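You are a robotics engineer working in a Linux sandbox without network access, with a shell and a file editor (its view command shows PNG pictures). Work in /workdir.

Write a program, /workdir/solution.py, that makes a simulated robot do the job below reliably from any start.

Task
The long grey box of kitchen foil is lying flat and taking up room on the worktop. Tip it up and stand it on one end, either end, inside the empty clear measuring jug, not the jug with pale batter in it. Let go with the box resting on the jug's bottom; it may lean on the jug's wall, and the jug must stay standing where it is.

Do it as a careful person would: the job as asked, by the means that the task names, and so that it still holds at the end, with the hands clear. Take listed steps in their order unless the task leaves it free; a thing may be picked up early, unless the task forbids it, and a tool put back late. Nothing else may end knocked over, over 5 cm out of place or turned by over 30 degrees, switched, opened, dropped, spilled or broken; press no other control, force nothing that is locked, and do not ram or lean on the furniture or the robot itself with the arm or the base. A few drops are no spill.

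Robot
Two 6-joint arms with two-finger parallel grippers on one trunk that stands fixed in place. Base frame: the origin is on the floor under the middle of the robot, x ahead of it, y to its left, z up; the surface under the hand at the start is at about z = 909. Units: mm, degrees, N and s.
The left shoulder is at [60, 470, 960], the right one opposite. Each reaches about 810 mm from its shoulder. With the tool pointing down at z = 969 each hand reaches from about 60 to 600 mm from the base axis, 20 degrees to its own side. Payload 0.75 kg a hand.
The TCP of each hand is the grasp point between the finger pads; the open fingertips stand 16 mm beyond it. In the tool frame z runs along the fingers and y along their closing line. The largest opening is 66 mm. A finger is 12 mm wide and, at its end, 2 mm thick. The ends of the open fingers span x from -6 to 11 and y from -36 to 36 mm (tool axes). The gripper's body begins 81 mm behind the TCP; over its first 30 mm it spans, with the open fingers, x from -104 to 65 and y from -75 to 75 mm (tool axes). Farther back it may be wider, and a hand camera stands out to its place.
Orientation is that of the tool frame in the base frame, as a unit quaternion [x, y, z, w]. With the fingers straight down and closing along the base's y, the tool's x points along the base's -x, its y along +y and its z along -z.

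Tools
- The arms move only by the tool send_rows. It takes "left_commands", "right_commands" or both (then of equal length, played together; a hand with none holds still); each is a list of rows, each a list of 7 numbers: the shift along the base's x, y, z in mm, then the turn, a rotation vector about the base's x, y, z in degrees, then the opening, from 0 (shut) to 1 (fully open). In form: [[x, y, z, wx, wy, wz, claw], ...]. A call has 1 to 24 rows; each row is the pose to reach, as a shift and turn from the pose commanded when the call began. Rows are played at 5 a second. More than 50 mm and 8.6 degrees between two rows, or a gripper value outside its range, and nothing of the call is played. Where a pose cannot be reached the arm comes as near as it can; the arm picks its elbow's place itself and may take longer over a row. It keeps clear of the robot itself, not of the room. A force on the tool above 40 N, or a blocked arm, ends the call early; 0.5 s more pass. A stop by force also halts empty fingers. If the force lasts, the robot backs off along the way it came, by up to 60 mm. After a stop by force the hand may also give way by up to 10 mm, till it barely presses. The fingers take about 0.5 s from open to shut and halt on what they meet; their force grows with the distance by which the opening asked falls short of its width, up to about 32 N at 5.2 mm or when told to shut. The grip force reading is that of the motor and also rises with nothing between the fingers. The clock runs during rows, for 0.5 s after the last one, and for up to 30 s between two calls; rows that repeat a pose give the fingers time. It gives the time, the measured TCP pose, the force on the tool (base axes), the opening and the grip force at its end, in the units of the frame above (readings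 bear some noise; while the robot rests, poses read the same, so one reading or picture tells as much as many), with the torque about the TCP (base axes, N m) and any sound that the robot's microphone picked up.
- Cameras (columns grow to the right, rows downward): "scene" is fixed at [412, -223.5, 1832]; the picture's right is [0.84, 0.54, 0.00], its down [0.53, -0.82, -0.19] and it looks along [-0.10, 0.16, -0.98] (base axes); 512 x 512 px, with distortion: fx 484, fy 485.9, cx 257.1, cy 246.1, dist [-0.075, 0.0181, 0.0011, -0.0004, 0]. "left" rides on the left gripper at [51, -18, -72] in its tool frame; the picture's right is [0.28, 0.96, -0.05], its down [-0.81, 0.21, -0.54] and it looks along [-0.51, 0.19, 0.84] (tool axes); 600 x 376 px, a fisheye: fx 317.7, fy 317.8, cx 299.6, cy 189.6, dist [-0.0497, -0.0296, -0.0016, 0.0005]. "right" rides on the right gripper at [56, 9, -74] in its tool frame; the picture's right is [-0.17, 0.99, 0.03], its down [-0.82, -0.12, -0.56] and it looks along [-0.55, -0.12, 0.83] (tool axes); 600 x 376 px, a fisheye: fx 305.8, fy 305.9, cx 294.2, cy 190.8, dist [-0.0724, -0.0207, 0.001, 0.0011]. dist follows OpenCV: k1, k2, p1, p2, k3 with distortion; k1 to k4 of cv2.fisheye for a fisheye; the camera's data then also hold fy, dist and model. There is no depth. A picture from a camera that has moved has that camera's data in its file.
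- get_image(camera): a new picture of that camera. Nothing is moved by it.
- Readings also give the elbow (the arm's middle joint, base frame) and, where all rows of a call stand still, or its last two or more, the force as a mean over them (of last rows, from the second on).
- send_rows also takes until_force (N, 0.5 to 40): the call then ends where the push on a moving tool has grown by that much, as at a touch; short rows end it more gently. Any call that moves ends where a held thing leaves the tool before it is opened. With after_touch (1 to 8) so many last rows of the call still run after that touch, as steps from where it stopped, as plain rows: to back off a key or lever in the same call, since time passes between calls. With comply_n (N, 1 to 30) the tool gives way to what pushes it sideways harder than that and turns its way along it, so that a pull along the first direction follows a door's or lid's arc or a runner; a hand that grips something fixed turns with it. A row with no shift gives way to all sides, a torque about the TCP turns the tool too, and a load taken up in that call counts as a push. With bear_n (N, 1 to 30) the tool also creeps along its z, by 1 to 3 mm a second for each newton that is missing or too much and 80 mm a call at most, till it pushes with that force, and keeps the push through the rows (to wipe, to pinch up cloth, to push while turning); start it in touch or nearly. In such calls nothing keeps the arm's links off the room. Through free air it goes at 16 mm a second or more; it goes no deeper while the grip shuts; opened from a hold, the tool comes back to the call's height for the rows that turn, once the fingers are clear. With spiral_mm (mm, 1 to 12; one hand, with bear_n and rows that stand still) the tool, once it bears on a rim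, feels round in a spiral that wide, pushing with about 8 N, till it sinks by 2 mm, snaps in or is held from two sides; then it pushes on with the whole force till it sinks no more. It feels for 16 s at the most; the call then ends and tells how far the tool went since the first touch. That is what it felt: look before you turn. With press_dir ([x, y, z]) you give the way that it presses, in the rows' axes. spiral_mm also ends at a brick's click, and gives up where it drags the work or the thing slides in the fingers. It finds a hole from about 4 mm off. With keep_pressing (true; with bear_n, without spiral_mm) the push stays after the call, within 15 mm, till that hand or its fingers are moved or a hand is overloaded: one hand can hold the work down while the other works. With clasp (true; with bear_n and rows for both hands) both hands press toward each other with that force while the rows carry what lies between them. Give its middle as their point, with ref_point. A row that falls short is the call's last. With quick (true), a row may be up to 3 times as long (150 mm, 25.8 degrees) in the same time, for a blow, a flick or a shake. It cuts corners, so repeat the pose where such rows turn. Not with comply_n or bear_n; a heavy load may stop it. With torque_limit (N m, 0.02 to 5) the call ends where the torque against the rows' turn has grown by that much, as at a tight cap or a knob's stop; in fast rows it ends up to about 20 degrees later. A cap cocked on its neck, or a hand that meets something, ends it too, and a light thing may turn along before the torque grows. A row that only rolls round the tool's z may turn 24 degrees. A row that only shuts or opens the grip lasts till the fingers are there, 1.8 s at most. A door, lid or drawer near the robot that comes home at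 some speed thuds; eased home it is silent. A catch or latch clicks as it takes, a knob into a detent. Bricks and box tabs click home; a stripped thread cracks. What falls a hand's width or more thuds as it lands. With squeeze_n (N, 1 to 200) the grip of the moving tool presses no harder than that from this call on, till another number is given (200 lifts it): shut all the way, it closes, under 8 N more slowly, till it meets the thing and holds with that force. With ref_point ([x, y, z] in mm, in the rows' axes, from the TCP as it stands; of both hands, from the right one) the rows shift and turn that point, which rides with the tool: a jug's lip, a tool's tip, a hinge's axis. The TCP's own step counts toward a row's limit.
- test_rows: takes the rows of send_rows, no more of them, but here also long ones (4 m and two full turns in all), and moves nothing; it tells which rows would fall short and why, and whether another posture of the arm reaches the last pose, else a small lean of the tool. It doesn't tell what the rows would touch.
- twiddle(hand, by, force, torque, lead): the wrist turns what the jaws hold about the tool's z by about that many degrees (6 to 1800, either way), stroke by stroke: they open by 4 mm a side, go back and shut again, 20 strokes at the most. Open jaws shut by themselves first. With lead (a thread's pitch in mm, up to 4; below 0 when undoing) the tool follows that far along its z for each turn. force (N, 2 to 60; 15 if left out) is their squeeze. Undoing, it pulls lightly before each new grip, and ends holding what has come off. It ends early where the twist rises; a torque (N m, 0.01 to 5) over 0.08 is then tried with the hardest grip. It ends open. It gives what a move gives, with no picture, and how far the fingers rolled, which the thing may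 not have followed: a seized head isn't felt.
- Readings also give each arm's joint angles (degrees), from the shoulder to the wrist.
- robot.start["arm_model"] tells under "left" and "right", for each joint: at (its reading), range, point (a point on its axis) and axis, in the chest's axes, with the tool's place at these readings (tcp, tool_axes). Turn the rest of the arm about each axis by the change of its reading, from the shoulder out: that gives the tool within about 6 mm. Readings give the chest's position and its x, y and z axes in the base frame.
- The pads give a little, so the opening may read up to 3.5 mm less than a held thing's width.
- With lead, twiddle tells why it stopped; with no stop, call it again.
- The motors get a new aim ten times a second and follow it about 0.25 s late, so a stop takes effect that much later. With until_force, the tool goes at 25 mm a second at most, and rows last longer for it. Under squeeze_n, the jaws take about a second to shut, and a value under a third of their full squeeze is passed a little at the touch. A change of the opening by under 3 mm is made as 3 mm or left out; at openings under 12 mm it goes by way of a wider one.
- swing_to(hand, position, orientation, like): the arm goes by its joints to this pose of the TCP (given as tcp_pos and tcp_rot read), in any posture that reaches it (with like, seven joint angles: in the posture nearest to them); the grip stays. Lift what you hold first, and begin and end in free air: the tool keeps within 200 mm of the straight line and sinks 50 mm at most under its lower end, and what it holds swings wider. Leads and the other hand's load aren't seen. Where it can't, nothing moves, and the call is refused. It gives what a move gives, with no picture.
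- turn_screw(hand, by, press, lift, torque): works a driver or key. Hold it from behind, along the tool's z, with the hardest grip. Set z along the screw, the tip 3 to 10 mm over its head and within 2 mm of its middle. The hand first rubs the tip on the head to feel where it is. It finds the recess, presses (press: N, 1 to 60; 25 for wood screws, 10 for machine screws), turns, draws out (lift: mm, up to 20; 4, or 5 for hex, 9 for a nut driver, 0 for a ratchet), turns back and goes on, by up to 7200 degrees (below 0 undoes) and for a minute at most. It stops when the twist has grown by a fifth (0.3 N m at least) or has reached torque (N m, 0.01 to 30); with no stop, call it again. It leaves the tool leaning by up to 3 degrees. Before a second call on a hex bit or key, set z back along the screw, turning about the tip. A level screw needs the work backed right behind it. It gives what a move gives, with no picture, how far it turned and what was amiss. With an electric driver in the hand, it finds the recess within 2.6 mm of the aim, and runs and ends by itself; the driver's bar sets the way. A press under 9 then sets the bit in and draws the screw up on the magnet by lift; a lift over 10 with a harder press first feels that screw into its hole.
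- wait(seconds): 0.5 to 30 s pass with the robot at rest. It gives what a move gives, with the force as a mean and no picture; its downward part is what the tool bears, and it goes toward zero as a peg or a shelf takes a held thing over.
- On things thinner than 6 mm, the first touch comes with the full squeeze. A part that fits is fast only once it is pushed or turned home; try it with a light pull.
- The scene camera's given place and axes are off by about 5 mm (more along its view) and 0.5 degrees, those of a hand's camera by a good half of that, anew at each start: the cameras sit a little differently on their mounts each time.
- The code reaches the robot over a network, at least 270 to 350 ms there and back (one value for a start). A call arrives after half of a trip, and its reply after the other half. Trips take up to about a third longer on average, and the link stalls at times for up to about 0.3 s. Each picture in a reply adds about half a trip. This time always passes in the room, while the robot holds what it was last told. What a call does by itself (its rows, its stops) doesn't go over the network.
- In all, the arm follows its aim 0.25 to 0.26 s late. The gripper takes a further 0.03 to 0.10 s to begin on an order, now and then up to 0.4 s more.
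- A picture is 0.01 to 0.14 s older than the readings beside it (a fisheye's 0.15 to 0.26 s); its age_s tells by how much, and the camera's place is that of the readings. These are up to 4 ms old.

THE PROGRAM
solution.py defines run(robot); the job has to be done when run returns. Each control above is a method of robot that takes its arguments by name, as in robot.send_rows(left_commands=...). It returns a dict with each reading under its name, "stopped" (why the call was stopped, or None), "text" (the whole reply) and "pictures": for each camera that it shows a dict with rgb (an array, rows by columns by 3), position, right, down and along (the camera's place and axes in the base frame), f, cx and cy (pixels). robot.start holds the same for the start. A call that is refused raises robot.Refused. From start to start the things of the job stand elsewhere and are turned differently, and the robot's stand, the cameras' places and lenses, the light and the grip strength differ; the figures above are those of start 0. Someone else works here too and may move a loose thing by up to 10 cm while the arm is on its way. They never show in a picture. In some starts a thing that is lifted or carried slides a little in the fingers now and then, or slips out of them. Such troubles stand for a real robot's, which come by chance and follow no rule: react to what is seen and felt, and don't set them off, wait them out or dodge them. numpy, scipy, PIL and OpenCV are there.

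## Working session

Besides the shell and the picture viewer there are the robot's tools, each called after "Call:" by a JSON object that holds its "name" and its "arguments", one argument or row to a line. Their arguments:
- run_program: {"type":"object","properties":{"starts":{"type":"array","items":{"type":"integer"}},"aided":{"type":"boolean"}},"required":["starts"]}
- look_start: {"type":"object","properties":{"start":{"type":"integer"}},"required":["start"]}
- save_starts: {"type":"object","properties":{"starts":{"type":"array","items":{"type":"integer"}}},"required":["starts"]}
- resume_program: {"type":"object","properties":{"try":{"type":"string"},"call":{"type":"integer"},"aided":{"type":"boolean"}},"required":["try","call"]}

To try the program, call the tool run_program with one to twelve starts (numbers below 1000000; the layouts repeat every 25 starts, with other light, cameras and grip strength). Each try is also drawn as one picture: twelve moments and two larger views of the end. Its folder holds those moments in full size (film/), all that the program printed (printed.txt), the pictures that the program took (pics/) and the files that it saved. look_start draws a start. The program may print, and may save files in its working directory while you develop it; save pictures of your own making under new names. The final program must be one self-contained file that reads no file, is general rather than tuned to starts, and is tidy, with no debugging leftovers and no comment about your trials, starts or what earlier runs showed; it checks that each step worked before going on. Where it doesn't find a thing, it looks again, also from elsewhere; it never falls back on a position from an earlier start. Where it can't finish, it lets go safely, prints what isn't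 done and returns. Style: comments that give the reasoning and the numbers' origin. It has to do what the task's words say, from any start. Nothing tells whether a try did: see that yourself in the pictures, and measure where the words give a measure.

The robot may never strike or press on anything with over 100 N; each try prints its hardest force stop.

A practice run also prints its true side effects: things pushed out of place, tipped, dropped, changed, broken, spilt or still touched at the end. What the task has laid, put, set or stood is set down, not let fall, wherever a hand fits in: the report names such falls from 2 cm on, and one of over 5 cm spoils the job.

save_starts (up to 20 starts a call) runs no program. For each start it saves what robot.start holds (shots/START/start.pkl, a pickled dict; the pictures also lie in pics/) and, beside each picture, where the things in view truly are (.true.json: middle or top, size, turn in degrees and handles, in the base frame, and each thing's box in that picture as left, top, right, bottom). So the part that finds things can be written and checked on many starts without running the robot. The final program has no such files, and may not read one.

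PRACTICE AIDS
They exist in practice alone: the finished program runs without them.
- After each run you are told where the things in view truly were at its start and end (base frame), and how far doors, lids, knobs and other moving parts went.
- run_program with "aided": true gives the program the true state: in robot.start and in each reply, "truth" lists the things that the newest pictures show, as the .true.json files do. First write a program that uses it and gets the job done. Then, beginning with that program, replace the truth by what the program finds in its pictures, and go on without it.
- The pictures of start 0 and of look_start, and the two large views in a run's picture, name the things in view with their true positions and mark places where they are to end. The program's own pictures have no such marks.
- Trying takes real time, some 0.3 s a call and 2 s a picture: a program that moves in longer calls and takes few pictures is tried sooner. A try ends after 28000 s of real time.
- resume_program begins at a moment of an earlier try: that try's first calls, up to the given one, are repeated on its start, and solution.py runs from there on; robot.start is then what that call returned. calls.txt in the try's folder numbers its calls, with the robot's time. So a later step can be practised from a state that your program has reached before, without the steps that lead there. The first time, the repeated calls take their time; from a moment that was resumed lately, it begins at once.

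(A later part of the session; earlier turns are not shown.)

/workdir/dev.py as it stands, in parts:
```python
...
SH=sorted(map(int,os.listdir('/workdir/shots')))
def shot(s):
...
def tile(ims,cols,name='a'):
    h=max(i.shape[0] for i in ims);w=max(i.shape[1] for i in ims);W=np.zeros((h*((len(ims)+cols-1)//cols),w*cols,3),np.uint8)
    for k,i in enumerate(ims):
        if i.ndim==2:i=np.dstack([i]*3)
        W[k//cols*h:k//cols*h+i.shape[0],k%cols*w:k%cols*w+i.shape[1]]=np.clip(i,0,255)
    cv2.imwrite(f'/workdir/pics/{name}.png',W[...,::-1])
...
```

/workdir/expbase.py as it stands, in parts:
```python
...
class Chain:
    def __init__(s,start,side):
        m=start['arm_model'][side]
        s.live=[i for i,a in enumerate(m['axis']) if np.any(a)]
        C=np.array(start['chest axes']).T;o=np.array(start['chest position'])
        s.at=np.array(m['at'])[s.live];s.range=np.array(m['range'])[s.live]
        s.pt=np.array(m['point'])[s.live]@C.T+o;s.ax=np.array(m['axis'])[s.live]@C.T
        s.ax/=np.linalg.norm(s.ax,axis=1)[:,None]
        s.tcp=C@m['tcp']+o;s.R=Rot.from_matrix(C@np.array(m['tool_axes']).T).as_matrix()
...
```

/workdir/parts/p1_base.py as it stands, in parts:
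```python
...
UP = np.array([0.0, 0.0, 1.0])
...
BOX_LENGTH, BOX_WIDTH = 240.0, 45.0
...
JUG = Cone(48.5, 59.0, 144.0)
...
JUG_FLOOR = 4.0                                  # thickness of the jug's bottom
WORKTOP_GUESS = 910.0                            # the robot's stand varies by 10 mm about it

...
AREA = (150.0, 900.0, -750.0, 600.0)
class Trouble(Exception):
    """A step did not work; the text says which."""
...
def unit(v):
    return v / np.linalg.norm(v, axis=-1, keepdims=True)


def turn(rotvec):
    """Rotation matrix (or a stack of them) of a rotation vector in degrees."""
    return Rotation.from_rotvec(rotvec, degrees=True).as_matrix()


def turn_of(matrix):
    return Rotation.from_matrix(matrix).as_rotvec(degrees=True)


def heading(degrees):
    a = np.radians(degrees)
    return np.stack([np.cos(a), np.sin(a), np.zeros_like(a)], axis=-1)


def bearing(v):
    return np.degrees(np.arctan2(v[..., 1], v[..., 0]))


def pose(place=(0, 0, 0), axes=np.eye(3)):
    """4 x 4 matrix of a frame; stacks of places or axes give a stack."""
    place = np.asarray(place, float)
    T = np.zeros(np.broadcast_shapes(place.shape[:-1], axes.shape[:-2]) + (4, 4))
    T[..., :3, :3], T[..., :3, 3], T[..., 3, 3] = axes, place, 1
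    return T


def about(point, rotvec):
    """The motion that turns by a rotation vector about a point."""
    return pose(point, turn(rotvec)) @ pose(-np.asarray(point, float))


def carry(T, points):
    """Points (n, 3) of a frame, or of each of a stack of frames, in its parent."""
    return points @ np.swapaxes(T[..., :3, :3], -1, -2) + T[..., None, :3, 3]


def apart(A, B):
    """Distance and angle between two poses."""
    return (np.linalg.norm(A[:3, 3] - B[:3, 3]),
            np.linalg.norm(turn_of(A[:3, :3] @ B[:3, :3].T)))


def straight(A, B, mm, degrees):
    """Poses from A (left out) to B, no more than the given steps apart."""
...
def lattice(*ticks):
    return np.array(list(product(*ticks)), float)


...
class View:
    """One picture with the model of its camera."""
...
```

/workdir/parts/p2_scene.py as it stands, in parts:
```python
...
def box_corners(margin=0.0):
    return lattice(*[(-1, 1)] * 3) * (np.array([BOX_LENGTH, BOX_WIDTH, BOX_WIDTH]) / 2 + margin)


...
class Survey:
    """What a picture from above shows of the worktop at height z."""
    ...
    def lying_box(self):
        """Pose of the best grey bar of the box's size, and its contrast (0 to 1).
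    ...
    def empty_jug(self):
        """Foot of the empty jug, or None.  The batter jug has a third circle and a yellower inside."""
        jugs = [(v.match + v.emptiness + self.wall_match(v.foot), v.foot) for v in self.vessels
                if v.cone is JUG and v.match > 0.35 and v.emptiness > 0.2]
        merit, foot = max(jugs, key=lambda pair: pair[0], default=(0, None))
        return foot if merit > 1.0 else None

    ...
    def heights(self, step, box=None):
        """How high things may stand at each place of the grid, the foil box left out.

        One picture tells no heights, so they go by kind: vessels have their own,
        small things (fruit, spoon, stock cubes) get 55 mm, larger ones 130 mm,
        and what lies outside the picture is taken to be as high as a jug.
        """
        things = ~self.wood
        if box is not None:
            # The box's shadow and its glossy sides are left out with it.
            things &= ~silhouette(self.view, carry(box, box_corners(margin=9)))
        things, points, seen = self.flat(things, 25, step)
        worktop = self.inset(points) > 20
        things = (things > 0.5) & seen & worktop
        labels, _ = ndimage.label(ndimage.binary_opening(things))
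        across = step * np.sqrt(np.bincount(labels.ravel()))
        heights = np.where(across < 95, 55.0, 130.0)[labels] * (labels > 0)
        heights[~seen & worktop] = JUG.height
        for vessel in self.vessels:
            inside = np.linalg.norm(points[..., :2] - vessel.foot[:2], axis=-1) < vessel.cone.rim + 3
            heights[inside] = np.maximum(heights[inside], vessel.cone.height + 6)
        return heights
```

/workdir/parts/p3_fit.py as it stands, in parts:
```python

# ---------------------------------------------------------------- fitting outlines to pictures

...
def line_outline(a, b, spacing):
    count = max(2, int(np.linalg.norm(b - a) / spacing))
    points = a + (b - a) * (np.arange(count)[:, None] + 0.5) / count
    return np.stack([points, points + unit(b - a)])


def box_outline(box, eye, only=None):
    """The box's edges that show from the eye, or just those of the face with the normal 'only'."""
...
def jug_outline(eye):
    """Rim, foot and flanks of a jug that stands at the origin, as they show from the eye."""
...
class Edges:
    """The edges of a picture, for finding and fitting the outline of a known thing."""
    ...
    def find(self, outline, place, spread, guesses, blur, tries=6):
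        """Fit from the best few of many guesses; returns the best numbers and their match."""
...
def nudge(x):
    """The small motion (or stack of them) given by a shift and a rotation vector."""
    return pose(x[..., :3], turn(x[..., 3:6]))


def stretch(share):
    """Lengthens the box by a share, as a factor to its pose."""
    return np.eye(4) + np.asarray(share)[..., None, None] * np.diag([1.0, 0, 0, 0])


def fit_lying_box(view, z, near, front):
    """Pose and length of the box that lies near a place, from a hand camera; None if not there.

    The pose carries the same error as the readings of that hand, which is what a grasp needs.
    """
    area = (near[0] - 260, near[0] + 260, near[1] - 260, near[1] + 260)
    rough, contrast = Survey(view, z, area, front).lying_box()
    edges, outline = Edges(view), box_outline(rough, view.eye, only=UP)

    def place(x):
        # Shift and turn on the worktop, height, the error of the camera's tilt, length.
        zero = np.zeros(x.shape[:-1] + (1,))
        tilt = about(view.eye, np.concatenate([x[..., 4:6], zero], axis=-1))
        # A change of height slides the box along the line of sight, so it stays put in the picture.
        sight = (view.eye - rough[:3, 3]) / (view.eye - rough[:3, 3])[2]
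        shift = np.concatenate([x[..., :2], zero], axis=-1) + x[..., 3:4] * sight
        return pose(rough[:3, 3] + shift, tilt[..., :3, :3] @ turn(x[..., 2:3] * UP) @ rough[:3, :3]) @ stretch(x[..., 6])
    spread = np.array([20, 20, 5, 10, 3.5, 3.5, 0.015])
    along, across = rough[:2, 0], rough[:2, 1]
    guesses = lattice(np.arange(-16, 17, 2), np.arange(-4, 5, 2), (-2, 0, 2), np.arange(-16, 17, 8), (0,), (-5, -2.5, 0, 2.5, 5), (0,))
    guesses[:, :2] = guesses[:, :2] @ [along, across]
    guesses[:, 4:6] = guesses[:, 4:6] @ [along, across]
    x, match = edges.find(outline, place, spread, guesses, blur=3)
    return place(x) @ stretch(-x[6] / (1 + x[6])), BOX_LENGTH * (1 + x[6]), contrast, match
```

```bash
cd /workdir && python - <<'EOF'
import re
p=open('parts/p2_scene.py').read()
old=p[p.index("        for vessel in self.vessels:\n            inside"):]
new='''        for foot, cone, *_ in self.vessels:
            inside = np.linalg.norm(points[..., :2] - foot[:2], axis=-1) < cone.rim + 2
            handle = self.handle(foot) if cone is JUG else None
            if handle is not None:
                x, y, _ = np.moveaxis(carry(np.linalg.inv(handle), points), -1, 0)
                inside |= (x > -SPOUT) & (x < HANDLE) & (np.abs(y) < 11)
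            heights[inside] = np.maximum(heights[inside], cone.height + 6)
        return heights

    def handle(self, foot):
        """A jug's frame with x toward its handle, or None.  The handle is a strap 20 mm wide."""
        straps = [np.array([(JUG.rim + 5, y, 130), (HANDLE - 3, y, 130), (HANDLE - 10, y, 40)])
                  for y in (-10, 10)]
        outline = np.concatenate([line_outline(strap[k], strap[k + 1], spacing)
                                  for strap in straps for k, spacing in enumerate((2, 6))], axis=1)
        frames = pose(foot, turn(np.arange(0, 360, 2.0)[:, None] * UP))
        matches = Edges(self.view).match(outline, frames, blur=0.7)
        return frames[matches.argmax()] if matches.max() > 0.22 else None
'''
p=p.replace(old,new);open('parts/p2_scene.py','w').write(p)
p=open('parts/p1_base.py').read()
p=p.replace("WORKTOP_GUESS =","SPOUT, HANDLE = 72.0, 100.0                      # how far they stand out from its axis\nWORKTOP_GUESS =")
open('parts/p1_base.py','w').write(p)

p=open('parts/p3_fit.py').read()
p=p[:p.index("def fit_lying_box")]+'''def fit_lying_box(view, tcp, near, front):
    """Pose of the box that lies near a given pose, from a hand camera; None if it is not there.

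    The place carries the same error as that hand's readings, which is what a grasp needs.
    """
    x, y, z = near[:3, 3]
    area = (x - 260, x + 260, y - 260, y + 260)
    rough, contrast = Survey(view, z - BOX_WIDTH / 2, area, front).lying_box()
    middle, axes = rough[:3, 3], rough[:3, :3]
    # A change of height slides the box along the line of sight, so it stays put in the picture.
    ways = np.array([axes[:, 0], axes[:, 1], (view.eye - middle) / (view.eye - middle)[2]])

    def place(x):
        return pose(middle + x[..., :3] @ ways, axes @ turn(x[..., 3:6])) @ stretch(x[..., 6])
    # Shift, height, the camera's two tilts, turn on the worktop, length.
    spread = np.array([20, 20, 10, 3.5, 3.5, 5, 0.015])
    guesses = lattice(range(-16, 17, 2), range(-4, 5, 2), range(-16, 17, 8),
                      [0], (-5, -2.5, 0, 2.5, 5), (-2, 0, 2), [0])
    x, match = Edges(view).find(box_outline(rough, view.eye, only=UP), place, spread, guesses, blur=3)
    if min(contrast, match) < 0.6:               # a box in plain view gives about 0.9 for both
        return None
    # The box lies level, so the tilt that the camera sees is the hand's own.
    return about(tcp, -axes[:, :2] @ x[3:5]) @ place(np.append(x[:6], 0))


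def fit_held_box(view, tool, hold):
    """The box's pose in the tool's frame, from that hand's camera; None if it is not near 'hold'.

    Between the pads it can only slide along the tool's x and z and turn about its y.
    """
    spread = np.array([15, 1.5, 6, 1.5, 8, 1.5])
    guesses = lattice(np.arange(-33, 15, 1.5), [0], np.arange(-9, 10, 1.5),
                      [0], np.arange(-20, 21, 2.5), [0])
    x, match = Edges(view).find(box_outline(tool @ hold, view.eye, only=UP),
                                lambda x: tool @ nudge(x) @ hold, spread, guesses, blur=3)
    return nudge(x) @ hold if match > 0.6 else None


def fit_jug(view, foot):
    """The error of a hand camera's place that explains where it sees the jug; None if it doesn't.

    The error is given as the motion that takes things from their true to their seen places.
    """
    edges, outline = Edges(view), jug_outline(view.eye - foot)
    ahead = heading(bearing(foot - view.eye))
    frame = pose(view.eye, np.column_stack([ahead, np.cross(UP, ahead), UP]))

    def error(x):
        return frame @ nudge(x) @ np.linalg.inv(frame)
    spread = np.array([15, 3, 6, 3, 4, 4])
    guesses = lattice(range(-30, 31, 10), [0], [0], (-4, 0, 4), *[np.arange(-9, 9.1, 0.6)] * 2)
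    x, match = edges.find(outline, lambda x: error(x) @ pose(foot), spread, guesses, blur=2, tries=10)
    return error(x) if match > 0.45 else None


def fit_upright_box(edges, near, lean=4.0):
    """Pose of the box that stands or hangs near a given pose, seen from the side; None if none."""
    outline = box_outline(near, edges.view.eye)
    ahead = heading(bearing(near[:3, 3] - edges.view.eye))
    frame = pose(near[:3, 3], np.column_stack([ahead, np.cross(UP, ahead), UP]))

    def place(x):
        return frame @ nudge(x) @ np.linalg.inv(frame) @ near
    spread = np.array([15, 15, 12, lean, lean, 5])
    guesses = lattice((-24, 0, 24), range(-42, 43, 3), range(-30, 31, 5),
                      np.arange(-2 * lean, 2 * lean + 1, 2), [0], (-6, 0, 6))
    x, match = edges.find(outline, place, spread, guesses, blur=2, tries=10)
    return place(x) if match > 0.5 else None
'''
open('parts/p3_fit.py','w').write(p)
EOF
cat > parts/p4_arm.py <<'EOF'


# ---------------------------------------------------------------- the arms

def euler(axes, *angles):
    return Rotation.from_euler(axes, np.stack(angles, axis=-1), degrees=True).as_matrix()


class Chain:
    """Kinematics of an arm: a turret, two links in a plane and a wrist whose three axes meet.

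    The six angles count as those of the right arm do, also for the mirrored left one.
    """

    def __init__(self, start, side):
        model = start["arm_model"][side]
        shoulder, elbow, wrist = np.array(model["point"])[[1, 3, 5]]
        links = np.diff([shoulder, elbow, wrist, model["tcp"]], axis=0)
        self.shoulder = shoulder + start["chest position"]
        self.upper, self.fore, self.hand = np.linalg.norm(links, axis=1)
        # The upper arm is cranked: the elbow reads this much when the arm is straight.
        self.crank = model["at"][3] - np.degrees(np.arccos(unit(links[0]) @ unit(links[1])))
        self.signs = np.where([1, 0, 0, 1, 0, 1], model["axis"][0][2], 1)
        self.low, self.high = (np.delete(model["range"], 2, axis=0) + (3, -3)).T
        # Elbow and wrist stay bent: when they are straight, joints race and friction reads as force.
        self.low[[2, 4]] = 30, 12

    def links(self, joints):
        """Places of the elbow and the wrist, and the forearm's axes."""
        turret, lift, bend = np.moveaxis(joints[..., :3], -1, 0)
        elbow = self.shoulder + self.upper * euler("ZY", turret, lift + self.crank)[..., 2]
        axes = euler("ZY", turret, lift + bend)
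        return elbow, elbow + self.fore * axes[..., 2], axes

    def forward(self, joints):
        _, wrist, axes = self.links(joints)
        axes = axes @ euler("ZYZ", *np.moveaxis(joints[..., 3:], -1, 0))
        return pose(wrist + self.hand * axes[..., 2], axes)

    def inverse(self, tools):
        """Joints for tool poses.  A pose out of reach gives a straight elbow, which is off limits."""
        wrist = tools[..., :3, 3] - self.hand * tools[..., :3, 2] - self.shoulder
        span = np.linalg.norm(wrist, axis=-1)
        cosine = (span ** 2 - self.upper ** 2 - self.fore ** 2) / (2 * self.upper * self.fore)
        bend = np.arccos(np.clip(cosine, -1, 1))
        lift = (np.arccos(wrist[..., 2] / span)
                - np.arctan2(self.fore * np.sin(bend), self.upper + self.fore * np.cos(bend)))
        inner = np.stack([bearing(wrist), np.degrees(lift) - self.crank,
                          np.degrees(bend) + self.crank], axis=-1)
        rest = np.swapaxes(self.links(inner)[2], -1, -2) @ tools[..., :3, :3]
        outer = np.stack([bearing(rest[..., 2]), np.degrees(np.arccos(np.clip(rest[..., 2, 2], -1, 1))),
                          bearing(rest[..., 2, :] * (-1, 1, 1))], axis=-1)
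        return np.concatenate([inner, outer], axis=-1)

    def slack(self, joints):
        """How near each joint comes to its limits along a path."""
        return np.minimum(joints - self.low, self.high - joints).min(axis=0)


class Arm(Chain):
    """Moves one arm, making up for the give of its joints."""

    # Friction leaves each joint this far short of its command, whichever way it turns.
    # At the shoulder that makes 20 mm between going up and going down.
    PLAY = np.array([0.17, 0.95, 0.4, 0.17, 0.2, 0.17])
    # Drawn back over its own shoulder, the hand is high and hides nothing of the worktop.
    REST = np.array([0.0, -30, 100, 0, 85, 0])
    # The carton is light card: this carries its weight and is under half the full squeeze.
    SQUEEZE = 15

    def __init__(self, robot, side):
        super().__init__(robot.start, side)
        self.robot, self.side, self.opening = robot, side, 1.0
        self.read(robot.start)
        self.mount = np.linalg.inv(self.tool) @ View(robot.start["pictures"][side]).pose
        self.restart(self.joints, np.zeros(6))

    def read(self, reply):
        self.joints = np.delete(reply[f"{self.side}_joint angles"], 2) * self.signs
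        self.tool = self.forward(self.joints)
        self.width = reply[f"{self.side}_grip_width"]

    def restart(self, sent, way):
        """Note the joints' command, and the side of its play (-1 to 1) that each one rests on."""
        self.sent, self.way, self.goal = sent, way, self.joints

    def look(self):
        """A picture from the hand's camera, and the tool's pose that goes with it."""
        view = View(self.robot.get_image(camera=self.side)["pictures"][self.side])
        return view, view.pose @ np.linalg.inv(self.mount)

    def swing(self, joints):
        """A long move through free air."""
        tool, way = self.forward(joints), np.clip(joints - self.sent, -1, 1)
        reply = self.robot.swing_to(hand=self.side, position=tool[:3, 3].tolist(),
                                    orientation=Rotation.from_matrix(tool[:3, :3]).as_quat().tolist(),
                                    like=np.insert(joints * self.signs, 2, 0).tolist())
        self.check(reply)
        self.restart(joints, way)

    def send(self, tools, **options):
        """Play commanded poses as rows, 24 to a call."""
        base = self.forward(self.sent)
        for first in range(0, len(tools), 24):
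            part = tools[first:first + 24]
            rows = np.column_stack([part[:, :3, 3] - base[:3, 3], turn_of(part[:, :3, :3] @ base[:3, :3].T),
                                    np.full(len(part), self.opening)])
            self.check(self.robot.send_rows(**{f"{self.side}_commands": rows.tolist()}, **options))
            base = part[-1]

    def check(self, reply):
        self.read(reply)
        why = reply["stopped"] or next((key for key in reply if "out of reach" in key), None)
        if why:
            # A call that ends early leaves the command where the arm stands.
            self.restart(self.joints, np.zeros(6))
            raise Trouble(f"the {self.side} arm was stopped ({why})")

    def follow(self, tools, pressing=False):
        """Go through tool poses, one a row.

        The path is counted from where the joints are read, so each move takes out the sag
        left by the last one.  When pressing it is counted from the last goal instead,
        or the push would grow from move to move.
        """
        path = self.inverse(tools)
        if self.slack(path).min() < -3:
            raise Trouble(f"the {self.side} arm does not reach")
        last, sent, way = self.goal if pressing else self.joints, self.sent, self.way
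        rows = [self.forward(sent)]
        for joints in path:
            now = np.clip(way + (joints - last) / 0.1, -1, 1)    # joints are read to 0.1 degrees
            sent, last, way = sent + joints - last + self.PLAY * (now - way), joints, now
            rows.extend(straight(rows[-1], self.forward(sent), 45, 8))
        self.send(np.array(rows[1:] + rows[-1:]))                # the repeated row lets it come to rest
        self.sent, self.way, self.goal = sent, way, last

    def move(self, tool, step=25.0):
        self.follow(straight(self.tool, tool, step, step / 4))

    def settle(self, tool, within=3.0):
        for _ in range(3):
            if apart(self.tool, tool)[0] > within:
                self.move(tool)

    def grip(self, opening):
        self.opening = opening
        self.send(self.forward(np.tile(self.sent, (3, 1))), squeeze_n=self.SQUEEZE)

    @property
    def holds_box(self):
        # The pads give by up to 3.5 mm, and the box's size varies by some percent.
        return self.opening == 0 and abs(self.width - BOX_WIDTH + 1) < 5
EOF
cat > parts/p5_plan.py <<'EOF'


# ---------------------------------------------------------------- planning

# The hand's outside in the tool's frame.  The open fingers widen toward their root.
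FINGERS = np.concatenate([lattice((-x, x), (-y, y), [z]) for x, y, z in
                          ((8, 36, 16), (10, 41, 0), (15, 47, -20), (21, 57, -45), (27, 63, -70))])
HAND = np.concatenate([lattice((-30, 0, 30), range(-75, 76, 25), (-81, -105)),          # the fingers' rail
                       lattice((-120, -90, -60), (-28, 0, 28), (-85, -140)),            # bracket
                       lattice([65], (-30, 0, 30), (-65, -90)),                         # camera
                       lattice((-30, 30), (-30, 30), range(-230, -139, 30))])           # wrist
BOX_SKIN = lattice(np.linspace(-1, 1, 9), (-1, 1), (-1, 1)) * (BOX_LENGTH, BOX_WIDTH, BOX_WIDTH) / 2

# Heights of the box's lower end: over the worktop once it is upright, and over the jug's
# bottom on its way across the rim.  Both allow 30 mm for sag and for sliding in the fingers.
UPRIGHT_HEIGHT = 30.0
ENTRY_HEIGHT = JUG.height - JUG_FLOOR + 30

Grasp = namedtuple("Grasp", "arm box hold tipping")
Entry = namedtuple("Entry", "facing lean")


class Room:
    """The worktop with what stands on it, for rating paths of the hand."""

    STEP = 6.0

    def __init__(self, survey, box):
        free = survey.heights(self.STEP, box)[..., None] <= np.arange(0, 250, self.STEP)
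        self.gaps = (ndimage.distance_transform_edt(free) - 0.5) * self.STEP
        self.origin = np.array([AREA[0], AREA[2], survey.z])

    @property
    def z(self):
        return self.origin[2]

    def gap(self, points):
        index = (points.reshape(-1, 3) - self.origin) / self.STEP
        return ndimage.map_coordinates(self.gaps, index.T, order=1, mode="nearest").min()

    def cost(self, arm, tools, hold=None):
        """Zero for a path with room to spare, a few units for a tight one, else infinite."""
        joints = arm.inverse(tools)
        ease = arm.slack(joints) / (20, 10, 25, 20, 12, 20)
        if ease.min() < 0 or np.abs(np.diff(joints, axis=0)).max(initial=0) > 40:
            return np.inf
        elbow, wrist, _ = arm.links(joints)
        forearm = np.linspace(elbow, wrist, 8, axis=1) - 35 * UP
        body = np.concatenate([carry(tools, HAND), forearm], axis=1)
        fingers = carry(tools, FINGERS)
        gap = min(self.gap(body), self.gap(fingers), body[..., 2].min() - self.z - 10)
        if gap < 0 or fingers[..., 2].min() < self.z:
            return np.inf
        if hold is not None:
            gap = min(gap, self.gap(carry(tools @ hold, BOX_SKIN)))
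        # 30 mm covers the errors of the camera and of the readings together.
        return (np.clip(1 - ease, 0, 1) ** 2).sum() + 4 * max(1 - gap / 30, 0) ** 2


def cheapest(options):
    """The (cost, item) with the least cost; the item is None if none is possible."""
    return min([(np.inf, None), *options], key=lambda option: option[0])


def approach(arm, tool, distances):
    """Poses at these distances behind a grasp.

    They lean outward as the shoulder lifts them, since an upright tool reaches less far higher up.
    """
    back = -np.asarray(distances, float)[:, None] * tool[:3, 2]
    out = tool[:3, 3] - arm.shoulder
    lean = np.degrees(back[:, 2:] / np.linalg.norm(out)) * heading(bearing(out) - 90)
    return pose(tool[:3, 3] + back, turn(lean) @ tool[:3, :3])


def tipping(box, z, slide, facing):
    """Poses of the box as its +x end rises till it is upright, with the hand facing a bearing.

    The pads cannot hold the box level by one end, so the other end stays on the worktop at
    first.  It slides along the strip that the box lay on, which is known to be free.
    """
    share = np.linspace(0, 1, 19)[:, None]
    along = box[:3, 0]
    rise = np.degrees(np.arccos(min(1, along[2]))) * heading(bearing(along) - 90)
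    roll = (facing - bearing(-turn(rise) @ box[:3, 2]) + 180) % 360 - 180
    axes = turn(share * rise) @ box[:3, :3] @ turn(share * (roll, 0, 0))
    ends = box[:3, 3] - along * BOX_LENGTH / 2 + share * slide * along * (1, 1, 0)
    boxes = pose(ends + axes[..., 0] * BOX_LENGTH / 2, axes)
    lowest = carry(boxes, box_corners())[..., 2].min(axis=1)
    boxes[:, 2, 3] += z + UPRIGHT_HEIGHT * share[:, 0] ** 2 - lowest
    return boxes


def descent(arm, jug, entry, heights):
    """Poses of the box with its lower end on the jug's axis, at these heights over its bottom.

    High up it may lean toward the shoulder, which stretches the reach; it lands upright.
    """
    heights = np.asarray(heights, float)[:, None]
    out, back = bearing(jug - arm.shoulder), -heading(entry.facing)
    lean = entry.lean * np.clip((heights - 30) / (ENTRY_HEIGHT - 30), 0, 1)
    axes = turn(lean * heading(out - 90)) @ np.column_stack([UP, np.cross(back, UP), back])
    return pose(jug + UP * (JUG_FLOOR + heights) + axes[..., 0] * BOX_LENGTH / 2, axes)


def lower_end(box):
    return box[:3, 3] - box[:3, 0] * BOX_LENGTH / 2


def beside(over, box):
    """The pose over the jug, drawn back toward the box till it is 50 mm clear of the spout."""
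    back = (lower_end(box) - lower_end(over)) * (1, 1, 0)
    return pose(unit(back) * min(np.linalg.norm(back), SPOUT + 50 + BOX_WIDTH / 2)) @ over


def retreat(tool):
    """Back along the fingers till they are clear of a box that leans their way, then up as well."""
    clear = tool @ pose((0, 0, -50))
    away = pose(60 * UP) @ tool @ pose((0, 0, -130))
    return np.concatenate([straight(tool, clear, 15, 5), straight(clear, away, 30, 5)])


def plan_entry(room, arm, hold, tool, jug):
    """How best to face and lean the upright box on its way from this tool pose into the jug."""
    grasp, options = np.linalg.inv(hold), []
    # Facing straight away from the shoulder would straighten the wrist.
    for aside, lean in product((-38, -28, -20, 20, 28, 38), (0, 6, 12, 18, 24)):
        entry = Entry(bearing(jug - arm.shoulder) + aside, lean)
        boxes = descent(arm, jug, entry, np.linspace(ENTRY_HEIGHT, -10, 10))
        before, down = beside(boxes[0], tool @ hold) @ grasp, boxes @ grasp
        across = np.concatenate([tool[None], straight(tool, before, 25, 6), straight(before, down[0], 25, 6)])
        cost = room.cost(arm, across, hold)
        if cost < np.inf:
            cost += room.cost(arm, np.concatenate([down, retreat(down[-1])]))
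        options.append((cost + (lean / 30) ** 2, entry))
    return cheapest(options)


def plan_tipping(room, arm, box, hold, jug):
    """The best tool path that stands the box up, ending near the jug and with little twist."""
    options = []
    for slide, aside in product((0, 60, 120, 180), (-50, -35, -22, 22, 35, 50)):
        spot = lower_end(box) + slide * box[:3, 0] * (1, 1, 0)
        tools = tipping(box, room.z, slide, bearing(spot - arm.shoulder) + aside) @ np.linalg.inv(hold)
        effort = apart(tools[0], tools[-1])[1] / 200 + np.linalg.norm(spot - jug) / 1000
        options.append((room.cost(arm, tools, hold) + effort, tools))
    return cheapest(options)


def plan_grasp(room, arms, box, jug, near=None):
    """The grasp from which the whole job goes best, or None; 'near' keeps it by a tool pose.

    It is best 70 mm from the middle, so the fingers end 50 mm above the rim and 50 mm from
    the top, with the tool square to the box.  Taking the box 4 mm short of its axis keeps the
    fingertips off the worktop.  Grasp.box has its x toward the gripped end, its z to the hand.
    """
    options = []
    for arm, end, roll, offset, tilt in product(arms, (0, 180), (0, 90, 180, 270),
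                                                (25, 40, 55, 70, 82), (-8, 0, 10, 20, 30, 40)):
        named = box @ pose(axes=euler("ZX", end, roll))
        grasp = pose((offset, 0, 4), euler("YX", tilt, 180))
        tools = approach(arm, named @ grasp, (0, 25, 55, 110))
        if tools[0, 2, 2] > 0.5 or (near is not None and apart(tools[0], near)[1] > 60):
            continue
        cost = room.cost(arm, tools) + ((offset - 70) / 25) ** 2 + abs(tilt) / 25
        options.append((cost, arm, named, np.linalg.inv(grasp)))
    best = (np.inf, None)
    for cost, arm, named, hold in sorted(options, key=lambda option: option[0]):
        if cost >= best[0]:
            break
        more, tools = plan_tipping(room, arm, named, hold, jug)
        if cost + more < best[0]:
            cost += more + plan_entry(room, arm, hold, tools[-1], jug)[0]
            best = cheapest([best, (cost, Grasp(arm, named, hold, tools))])
    return best[1]
EOF
cat > t8.py <<'EOF'
from dev import *
for s in SH[:20]:
    d,T=shot(s);v=View(d['pictures']['scene']);S=Survey(v,910.);j=S.empty_jug();B,c=S.lying_box()
    arms=[Chain(d,k) for k in ('right','left')];a=arms[0]
    q=np.delete(d['left_joint angles'],2)*arms[1].signs
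    if s==0: print(arms[1].forward(q)-tool(d,'left'),arms[1].inverse(tool(d,'left'))-q)
    t0=time.time();room=Room(S,B);t1=time.time();g=plan_grasp(room,arms,B,j)
    if g is None: print(s,'none');continue
    G=np.linalg.inv(g.hold);c2,e=plan_entry(room,g.arm,g.hold,g.tipping[-1],j)
    print(s,arms.index(g.arm),'end %4d s %d tilt %d'%(bearing(g.box[:3,0]),G[0,3],np.degrees(np.arcsin(-G[0,2]))),'costs %.2f %.2f %.2f'%(room.cost(g.arm,approach(g.arm,g.box@G,(0,25,55,110))),room.cost(g.arm,g.tipping,g.hold),c2),'U',lower_end(g.tipping[-1]@g.hold),g.arm.inverse(g.tipping[[0,-1]]).round().tolist(),'aside %.0f lean %d'%(e.facing-bearing(j-g.arm.shoulder),e.lean),'t %.1f %.1f'%(t1-t0,time.time()-t1))
EOF
python t8.py
```

```text
[[ 0.   0.  -0.  -0.6]
 [ 0.  -0.   0.  -0.3]
 [ 0.   0.   0.   0. ]
 [ 0.   0.   0.   0. ]] [ 0.1 -0.1  0.2 -0.  -0.2 -0. ]
0 0 end -100 s 82 tilt 0 costs 0.00 0.40 0.07 U [ 446.8 -139.8  940. ] [[20.0, 8.0, 105.0, 0.0, 68.0, -60.0], [63.0, 13.0, 96.0, -96.0, 73.0, -70.0]] aside -28 lean 0 t 0.2 0.3
1 0 end  -96 s 55 tilt 0 costs 0.25 1.47 2.39 U [ 506.5 -186.7  940. ] [[14.0, 19.0, 88.0, 0.0, 73.0, -70.0], [54.0, 18.0, 94.0, -97.0, 73.0, -67.0]] aside -28 lean 0 t 0.2 0.4
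2 0 end -108 s 70 tilt 0 costs 0.00 0.00 0.53 U [ 447.1 -151.9  940. ] [[23.0, 4.0, 109.0, 0.0, 67.0, -49.0], [62.0, 12.0, 99.0, -96.0, 74.0, -68.0]] aside -38 lean 6 t 0.1 0.6
3 0 end   96 s 70 tilt 0 costs 0.02 0.02 0.33 U [ 443.7 -206.3  940. ] [[36.0, 25.0, 79.0, -0.0, 76.0, 120.0], [9.0, 7.0, 107.0, 96.0, 76.0, 66.0]] aside 20 lean 0 t 0.1 0.2
4 0 end   96 s 70 tilt 0 costs 0.11 0.04 1.15 U [447.7 -98.3 940. ] [[45.0, 42.0, 50.0, -0.0, 88.0, 129.0], [23.0, 18.0, 90.0, 96.0, 72.0, 70.0]] aside 20 lean 12 t 0.1 0.6
5 0 end -111 s 82 tilt 0 costs 0.00 0.00 1.25 U [ 516.5 -106.4  940. ] [[30.0, 24.0, 81.0, 0.0, 76.0, -38.0], [58.0, 26.0, 76.0, -94.0, 69.0, -77.0]] aside -20 lean 18 t 0.1 0.5
6 0 end -108 s 82 tilt 0 costs 0.00 1.51 0.48 U [ 467.1 -119.9  940. ] [[25.0, 8.0, 104.0, 0.0, 68.0, -47.0], [62.0, 18.0, 89.0, -96.0, 72.0, -72.0]] aside -28 lean 6 t 0.2 0.5
7 0 end -100 s 70 tilt 0 costs 0.00 0.03 0.56 U [ 522.8 -111.8  940. ] [[22.0, 23.0, 82.0, 0.0, 75.0, -58.0], [57.0, 27.0, 77.0, -95.0, 70.0, -75.0]] aside -28 lean 6 t 0.1 0.4
8 0 end  108 s 82 tilt 0 costs 0.93 1.70 0.96 U [ 455.5 -116.9  940. ] [[44.0, 40.0, 52.0, -0.0, 87.0, 116.0], [20.0, 16.0, 91.0, 96.0, 72.0, 72.0]] aside 20 lean 12 t 0.2 0.3
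9 0 end   76 s 55 tilt -8 costs 0.33 0.58 4.04 U [504.5 -87.8 940. ] [[39.0, 47.0, 41.0, 5.0, 86.0, 143.0], [25.0, 22.0, 94.0, 118.0, 59.0, 54.0]] aside 20 lean 12 t 0.2 0.5
10 0 end -100 s 82 tilt 0 costs 0.00 0.00 0.67 U [498.8 -87.8 940. ] [[24.0, 19.0, 87.0, 0.0, 73.0, -56.0], [60.0, 26.0, 76.0, -95.0, 70.0, -77.0]] aside -28 lean 12 t 0.1 0.6
11 none
12 0 end -108 s 82 tilt 0 costs 0.00 0.00 0.77 U [499.1 -67.9 940. ] [[29.0, 17.0, 91.0, 0.0, 72.0, -43.0], [61.0, 28.0, 72.0, -94.0, 69.0, -79.0]] aside -20 lean 12 t 0.1 0.6
13 0 end   72 s 70 tilt 0 costs 3.36 3.36 0.65 U [ 464.5 -212.9  940. ] [[33.0, 28.0, 74.0, -0.0, 78.0, 141.0], [12.0, 1.0, 115.0, 107.0, 59.0, 60.0]] aside 20 lean 0 t 0.1 0.5
14 0 end  -80 s 70 tilt 0 costs 0.01 0.01 0.40 U [ 409.2 -207.8  940. ] [[11.0, 10.0, 101.0, -0.0, 69.0, -89.0], [64.0, 2.0, 113.0, -96.0, 78.0, -64.0]] aside -38 lean 0 t 0.2 0.5
15 0 end   92 s 70 tilt 0 costs 0.04 0.01 0.65 U [ 499.9 -170.   940. ] [[35.0, 40.0, 53.0, -0.0, 87.0, 123.0], [13.0, 18.0, 92.0, 96.0, 72.0, 70.0]] aside 20 lean 6 t 0.2 0.3
16 0 end  104 s 70 tilt 0 costs 0.00 0.00 0.58 U [ 507.5 -267.8  940. ] [[25.0, 29.0, 72.0, -0.0, 79.0, 101.0], [1.0, 11.0, 101.0, 96.0, 75.0, 67.0]] aside 20 lean 0 t 0.1 0.4
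17 0 end -108 s 82 tilt 0 costs 0.00 0.00 0.14 U [ 495.1 -195.9  940. ] [[12.0, 9.0, 103.0, 0.0, 68.0, -60.0], [54.0, 14.0, 95.0, -96.0, 73.0, -71.0]] aside -28 lean 0 t 0.1 0.5
18 0 end  -96 s 82 tilt 0 costs 0.00 0.00 1.17 U [ 530.5 -106.7  940. ] [[20.0, 26.0, 77.0, 0.0, 77.0, -64.0], [56.0, 28.0, 72.0, -94.0, 69.0, -79.0]] aside -20 lean 12 t 0.2 0.5
19 0 end   88 s 70 tilt 0 costs 0.00 0.00 0.82 U [ 528.1 -242.   940. ] [[27.0, 37.0, 59.0, -0.0, 85.0, 119.0], [4.0, 16.0, 94.0, 96.0, 73.0, 69.0]] aside 20 lean 6 t 0.2 0.6
```

```bash
cd /workdir && cat > parts/p6_job.py <<'EOF'


# ---------------------------------------------------------------- the job

def aimed(arm, eye, target):
    """The tool pose that puts the hand's camera at the eye, with the target between the fingers."""
    def axes(z, x):
        y = unit(np.cross(z, x))
        return np.column_stack([np.cross(y, unit(z)), y, unit(z)])
    camera = arm.mount[:3, 3]
    sight = arm.mount[:3, 2] * (1, 0, 1) - unit(camera) * (0, 1, 0)
    return pose(eye, axes(target - eye, -UP) @ axes(sight, (1, 0, 0)).T) @ pose(-camera)


class Watch:
    """The idle hand's camera, set to see the jug and the box above it from the side."""

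    # From here the jug's foot and the raised box's top are 64 degrees apart; the picture has 68.
    DISTANCE, HEIGHT, AIM = 330.0, 330.0, 222.0

    def __init__(self, arm, room, jug):
        self.arm, self.jug = arm, jug
        options = []
        for aside in (0, 15, -15, 30, -30):
            eye = jug + self.DISTANCE * heading(bearing(arm.shoulder - jug) + aside) + self.HEIGHT * UP
            tool = aimed(arm, eye, jug + self.AIM * UP)
            options.append((room.cost(arm, tool[None]) + abs(aside) / 60, tool))
        for cost, tool in sorted(options, key=lambda option: option[0])[:3]:
            if cost < np.inf:
                arm.swing(arm.inverse(tool))
                arm.grip(1.0)
                self.empty, _ = arm.look()
                self.error = fit_jug(self.empty, jug)
                if self.error is not None:
                    return
        raise Trouble(f"the {arm.side} hand's camera does not see the jug")

    def box(self, near, lean=4.0):
        """Where the box is, measured against the jug."""
        view, _ = self.arm.look()
        view.pose = np.linalg.inv(self.error) @ view.pose
        box = fit_upright_box(Edges(view), near, lean)
        if box is None:
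            raise Trouble("the box is not seen at the jug")
        return box


class Job:
    def __init__(self, robot):
        self.robot = robot
        self.arms = [Arm(robot, side) for side in ("right", "left")]
        self.z = WORKTOP_GUESS

    def survey(self):
        return Survey(View(self.robot.get_image(camera="scene")["pictures"]["scene"]), self.z)

    def attempt(self):
        for arm in self.arms:
            arm.swing(arm.REST)
        self.pick()
        self.tip()
        self.insert()
        self.release()

    def pick(self):
        survey = self.survey()
        box, contrast = survey.lying_box()
        self.jug = survey.empty_jug()
        if contrast < 0.6 or self.jug is None:
            raise Trouble("not found")
        self.room = Room(survey, box)
        self.shift = np.zeros(3)
        grasp = plan_grasp(self.room, self.arms, box, self.jug)
        if grasp is None:
            raise Trouble("no grasp")
        self.arm = arm = grasp.arm
        arm.swing(arm.inverse(approach(arm, grasp.tipping[0], [180])[0]))
        for distance in (110, 55):
            arm.settle(approach(arm, grasp.tipping[0], [distance])[0], within=6)
            view, tool = arm.look()
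            seen = fit_lying_box(view, tool[:3, 3], box, survey.front)
            if seen is None or apart(seen, box)[0] > 40:
                raise Trouble("the box is no longer where it was")
            shift = seen[:3, 3] - box[:3, 3]
            box, self.jug, self.room.origin, self.shift = seen, self.jug + shift, self.room.origin + shift, self.shift + shift
            grasp = plan_grasp(self.room, [arm], box, self.jug, near=grasp.tipping[0])
            if grasp is None:
                raise Trouble("no grasp")
        tools = approach(arm, grasp.tipping[0], np.linspace(48, 0, 7))
        arm.settle(tools[0])
        arm.follow(tools[1:])
        if apart(arm.tool, tools[-1])[0] > 12:
            raise Trouble("the fingers met something on their way down")
        arm.settle(tools[-1])
        arm.grip(0.0)
        if not arm.holds_box:
            raise Trouble("the fingers did not close on the box")
        self.grasp, self.hold = grasp, grasp.hold

    def check_hold(self):
        hold = fit_held_box(*self.arm.look(), self.hold) if self.arm.holds_box else None
        if hold is None:
            raise Trouble("the box has slipped")
        self.hold = hold

    def tip(self):
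        self.arm.follow(self.grasp.tipping[1:])
        self.check_hold()

    def insert(self):
        arm = self.arm
        jug = self.survey().empty_jug()
        if jug is not None:
            self.jug = jug + self.shift
        self.watch = Watch(next(other for other in self.arms if other is not arm), self.room, self.jug)
        _, entry = plan_entry(self.room, arm, self.hold, arm.tool, self.jug)
        if entry is None:
            raise Trouble("no entry")

        def tools(*heights):
            return descent(arm, self.jug, entry, heights) @ np.linalg.inv(self.hold)

        def measure():
            box = self.watch.box(arm.tool @ self.hold)
            self.hold = np.linalg.inv(arm.tool) @ box
            return lower_end(box) - self.jug - UP * JUG_FLOOR
        arm.settle(beside(tools(ENTRY_HEIGHT)[0] @ self.hold, arm.tool @ self.hold) @ np.linalg.inv(self.hold), within=8)
        self.check_hold()
        arm.settle(tools(ENTRY_HEIGHT)[0], within=8)
        for _ in range(4):
            if np.linalg.norm(measure()[:2]) < 6 and _:
                break
            arm.settle(tools(ENTRY_HEIGHT - 15)[0])
        arm.follow(tools(*np.linspace(ENTRY_HEIGHT - 15, 90, 8)[1:]))
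        measure()
        arm.follow(tools(*np.linspace(80, 20, 7)))
        for depth in (10, 18, 26, 34):
            goal = tools(*np.linspace(15, -depth, 5)) if depth == 10 else tools(-depth)
            arm.follow(goal, pressing=depth > 10)
            if arm.tool[2, 3] - goal[-1, 2, 3] > 6:
                break
        measure()

    def release(self):
        arm = self.arm
        box = arm.tool @ self.hold
        arm.grip(1.0)
        arm.follow(retreat(arm.tool))
        self.watch.box(box, lean=8)
        for arm in self.arms:
            arm.swing(arm.REST)


def run(robot):
    job = Job(robot)
    job.attempt()
EOF
cat > devwrap.py <<'EOF'


# ================= development logging (not part of the final program)
import pickle as _pk, time as _tm, traceback as _tb
np.set_printoptions(precision=1, suppress=True, linewidth=220)
_LOG = []; _LAST = {}
class _Spy:
    def __init__(s, r): s.r = r; s.start = r.start; s.Refused = r.Refused
    def __getattr__(s, n):
        f = getattr(s.r, n)
        def g(**k):
            rep = f(**k)
            if n == 'get_image':
                _LAST['rep'] = rep; _LAST['cam'] = k['camera']; _LOG.append(dict(kind='pic', cam=k['camera'], rep=rep))
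                b = [t for t in rep.get('truth', []) if t['name'] == 'kitchen foil box' and 'centre' in t]
                print('  pic', len(_LOG) - 1, k['camera'], *[(t['centre'], t['yaw'], t['tilt'], t['foot_top_z']) for t in b])
            else:
                side = k.get('hand') or ('left' if 'left_commands' in k else 'right')
                odd = {a: b for a, b in rep.items() if not a.startswith(('left_', 'right_', 'chest')) and a not in ('text', 'time', 'pictures', 'truth', 'stopped')}
                print('  %s %s n%d t%.1f' % (n, side[0], len(k.get(side + '_commands', [])), rep['time']), rep[side + '_tcp_pos'], np.delete(rep[side + '_joint angles'], 2), 'F', rep[side + '_ft_force'], 'w', rep[side + '_grip_width'], rep['stopped'] or '', odd or '')
                if rep['stopped'] or odd: print(rep['text'][:300])
            return rep
        return g
def _show(T):
    return None if T is None else (T[:3, 3], turn_of(Rotation.from_matrix(T[:3, :3]).as_matrix()))
def _wrap(name):
    f = globals()[name]
    def g(*a, **k):
        t = _tm.time(); out = f(*a, **k)
        v = a[0].view if isinstance(a[0], Edges) else a[0]
        _LOG.append(dict(kind=name, cam=_LAST['cam'], rep=_LAST['rep'], vpose=v.pose.copy(), args=[x for x in a[1:] if not isinstance(x, (View, Edges))], kw=k, out=out))
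        ref = {'fit_held_box': lambda: out @ np.linalg.inv(a[2]), 'fit_upright_box': lambda: pose(lower_end(out) - lower_end(a[1]), out[:3, :3] @ a[1][:3, :3].T),
               'fit_jug': lambda: pose(carry(out, a[1][None])[0] - a[1], out[:3, :3])}.get(name, lambda: out)
        print(name, None if out is None else '%s %s' % _show(ref()), 'match %.2f' % _LAST.get('match', -1), 't %.1f' % (_tm.time() - t))
        return out
    globals()[name] = g
for _n in [n for n in list(globals()) if n.startswith('fit_')]: _wrap(_n)
_find = Edges.find
def _f(s, *a, **k):
    out = _find(s, *a, **k); _LAST['match'] = out[1]; return out
Edges.find = _f
_follow = Arm.follow
def _fo(s, tools, **k):
    _follow(s, tools, **k); print('    err', s.tool[:3, 3] - tools[-1][:3, 3], s.joints - s.goal, 'way', s.way, 'q-sent', s.joints - s.sent)
Arm.follow = _fo
_pg = plan_grasp
def plan_grasp(room, arms, box, jug, **k):
    g = _pg(room, arms, box, jug, **k)
    if g is None: print('PLAN none', _show(box), jug); return g
    G = np.linalg.inv(g.hold); c, e = plan_entry(room, g.arm, g.hold, g.tipping[-1], jug)
    print('PLAN', g.arm.side, box[:3, 3], 'jug', jug, 'end %d s %.0f tilt %.0f' % (bearing(g.box[:3, 0]), G[0, 3], np.degrees(np.arcsin(-G[0, 2]))), 'costs %.2f %.2f %.2f' % (room.cost(g.arm, approach(g.arm, g.box @ G, (0, 25, 55, 110))), room.cost(g.arm, g.tipping, g.hold), c), e and 'facing %.0f lean %d' % tuple(e[:2]))
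    return g
_run = run
def run(robot):
    t = _tm.time()
    try: _run(_Spy(robot))
    except Exception: print(_tb.format_exc()); print('FAILED WITH EXCEPTION')
    finally:
        _pk.dump(([dict(kind='start', rep=robot.start)] + _LOG), open('log.pkl', 'wb')); print('real time %.0f' % (_tm.time() - t)); print(' ' * 3000)
EOF
cat > build.sh <<'EOF'
#!/bin/sh
# build.sh [dev [extra files]]
cd /workdir; cat parts/p*.py > solution.py
if [ "$1" = dev ]; then shift; cat devwrap.py "$@" >> solution.py; fi
python -c "import solution" && wc -l solution.py
EOF
chmod +x build.sh; ./build.sh dev
```

```text
1135 solution.py
```

Call:
{"name": "run_program", "arguments": {
  "starts": [3,5],
  "aided": true
}}

```text
start 3: the program ran to its end; ended at 12 s after 8 calls; force stops 0; side effects: none; picture: runs/007_start3/film.png
truly, at the start (base frame, mm): kitchen foil box middle [443.0, -265.0, 930.0], turned 94.0 degrees; measuring jug top [426.0, 36.0, 911.0], turned 91.0 degrees; cereal bowl middle [627.0, 431.0, 939.0], turned 91.0 degrees; orange half middle [559.0, -114.0, 925.0], turned 45.0 degrees; rice bowl middle [537.0, 236.0, 933.0], turned 139.0 degrees; batter jug middle [607.0, -389.0, 980.0], turned -89.0 degrees; measuring jug middle [426.0, 51.0, 980.0], turned 91.0 degrees; stock cubes box middle [448.0, -520.0, 932.0], turned 72.0 degrees; tumbler middle [656.0, -203.0, 955.0], turned 139.0 degrees; orange half middle [621.0, 29.0, 925.0], turned 72.0 degrees; dessert spoon middle [618.0, 113.0, 913.0], turned 81.0 degrees
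truly, at the end (base frame, mm): kitchen foil box middle [493.0, -243.0, 930.0], turned 93.0 degrees; measuring jug top [426.0, 36.0, 911.0], turned 91.0 degrees; orange half middle [559.0, -114.0, 925.0], turned 45.0 degrees; measuring jug middle [426.0, 51.0, 980.0], turned 91.0 degrees; tumbler middle [656.0, -203.0, 955.0], turned 139.0 degrees; batter jug middle [607.0, -389.0, 980.0], turned -89.0 degrees; orange half middle [621.0, 29.0, 925.0], turned 72.0 degrees; dessert spoon middle [618.0, 113.0, 913.0], turned 81.0 degrees; stock cubes box middle [448.0, -520.0, 932.0], turned 72.0 degrees; cereal bowl middle [627.0, 431.0, 939.0], turned 91.0 degrees; rice bowl middle [537.0, 236.0, 933.0], turned 139.0 degrees; waffle iron switch middle [738.0, -418.0, 927.0], slid to -0.0 (shut 0.0, open 2.0)
truly, parts that move: waffle iron switch slides from 0 (shut) to 2 (open) mm: -0 at the start, -0 to -0 on the way, -0 at the end

start 5: the program ran to its end; ended at 63 s after 33 calls; force stops 0; side effects: none; picture: runs/007_start5/film.png
truly, at the start (base frame, mm): kitchen foil box middle [501.0, -170.0, 933.0], turned 69.0 degrees; measuring jug top [512.0, 115.0, 915.0], turned 89.0 degrees; measuring jug middle [512.0, 129.0, 983.0], turned 89.0 degrees; tumbler middle [637.0, -139.0, 959.0], turned 141.0 degrees; stock cubes box middle [508.0, -436.0, 936.0], turned 116.0 degrees; orange half middle [636.0, 106.0, 928.0], turned 124.0 degrees; batter jug middle [670.0, -319.0, 983.0], turned -91.0 degrees; dessert spoon middle [680.0, 182.0, 917.0], turned 72.0 degrees
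truly, at the end (base frame, mm): kitchen foil box middle [509.0, 117.0, 1035.0], turned -149.0 degrees; measuring jug top [512.0, 115.0, 915.0], turned 89.0 degrees; stock cubes box middle [508.0, -436.0, 936.0], turned 116.0 degrees; rice bowl middle [633.0, 367.0, 936.0], turned 102.0 degrees; empty drink can middle [248.0, -809.0, 968.0], turned 129.0 degrees; batter jug middle [670.0, -319.0, 983.0], turned -91.0 degrees; measuring jug middle [512.0, 129.0, 983.0], turned 89.0 degrees
truly, parts that move: waffle iron switch slides from 0 (shut) to 2 (open) mm: -0 at the start, -0 to -0 on the way, -0 at the end; preparation unit top drawer slides from 0 (shut) to 420 (open) mm: 0 at the start, 0 to 0 on the way, 0 at the end
```

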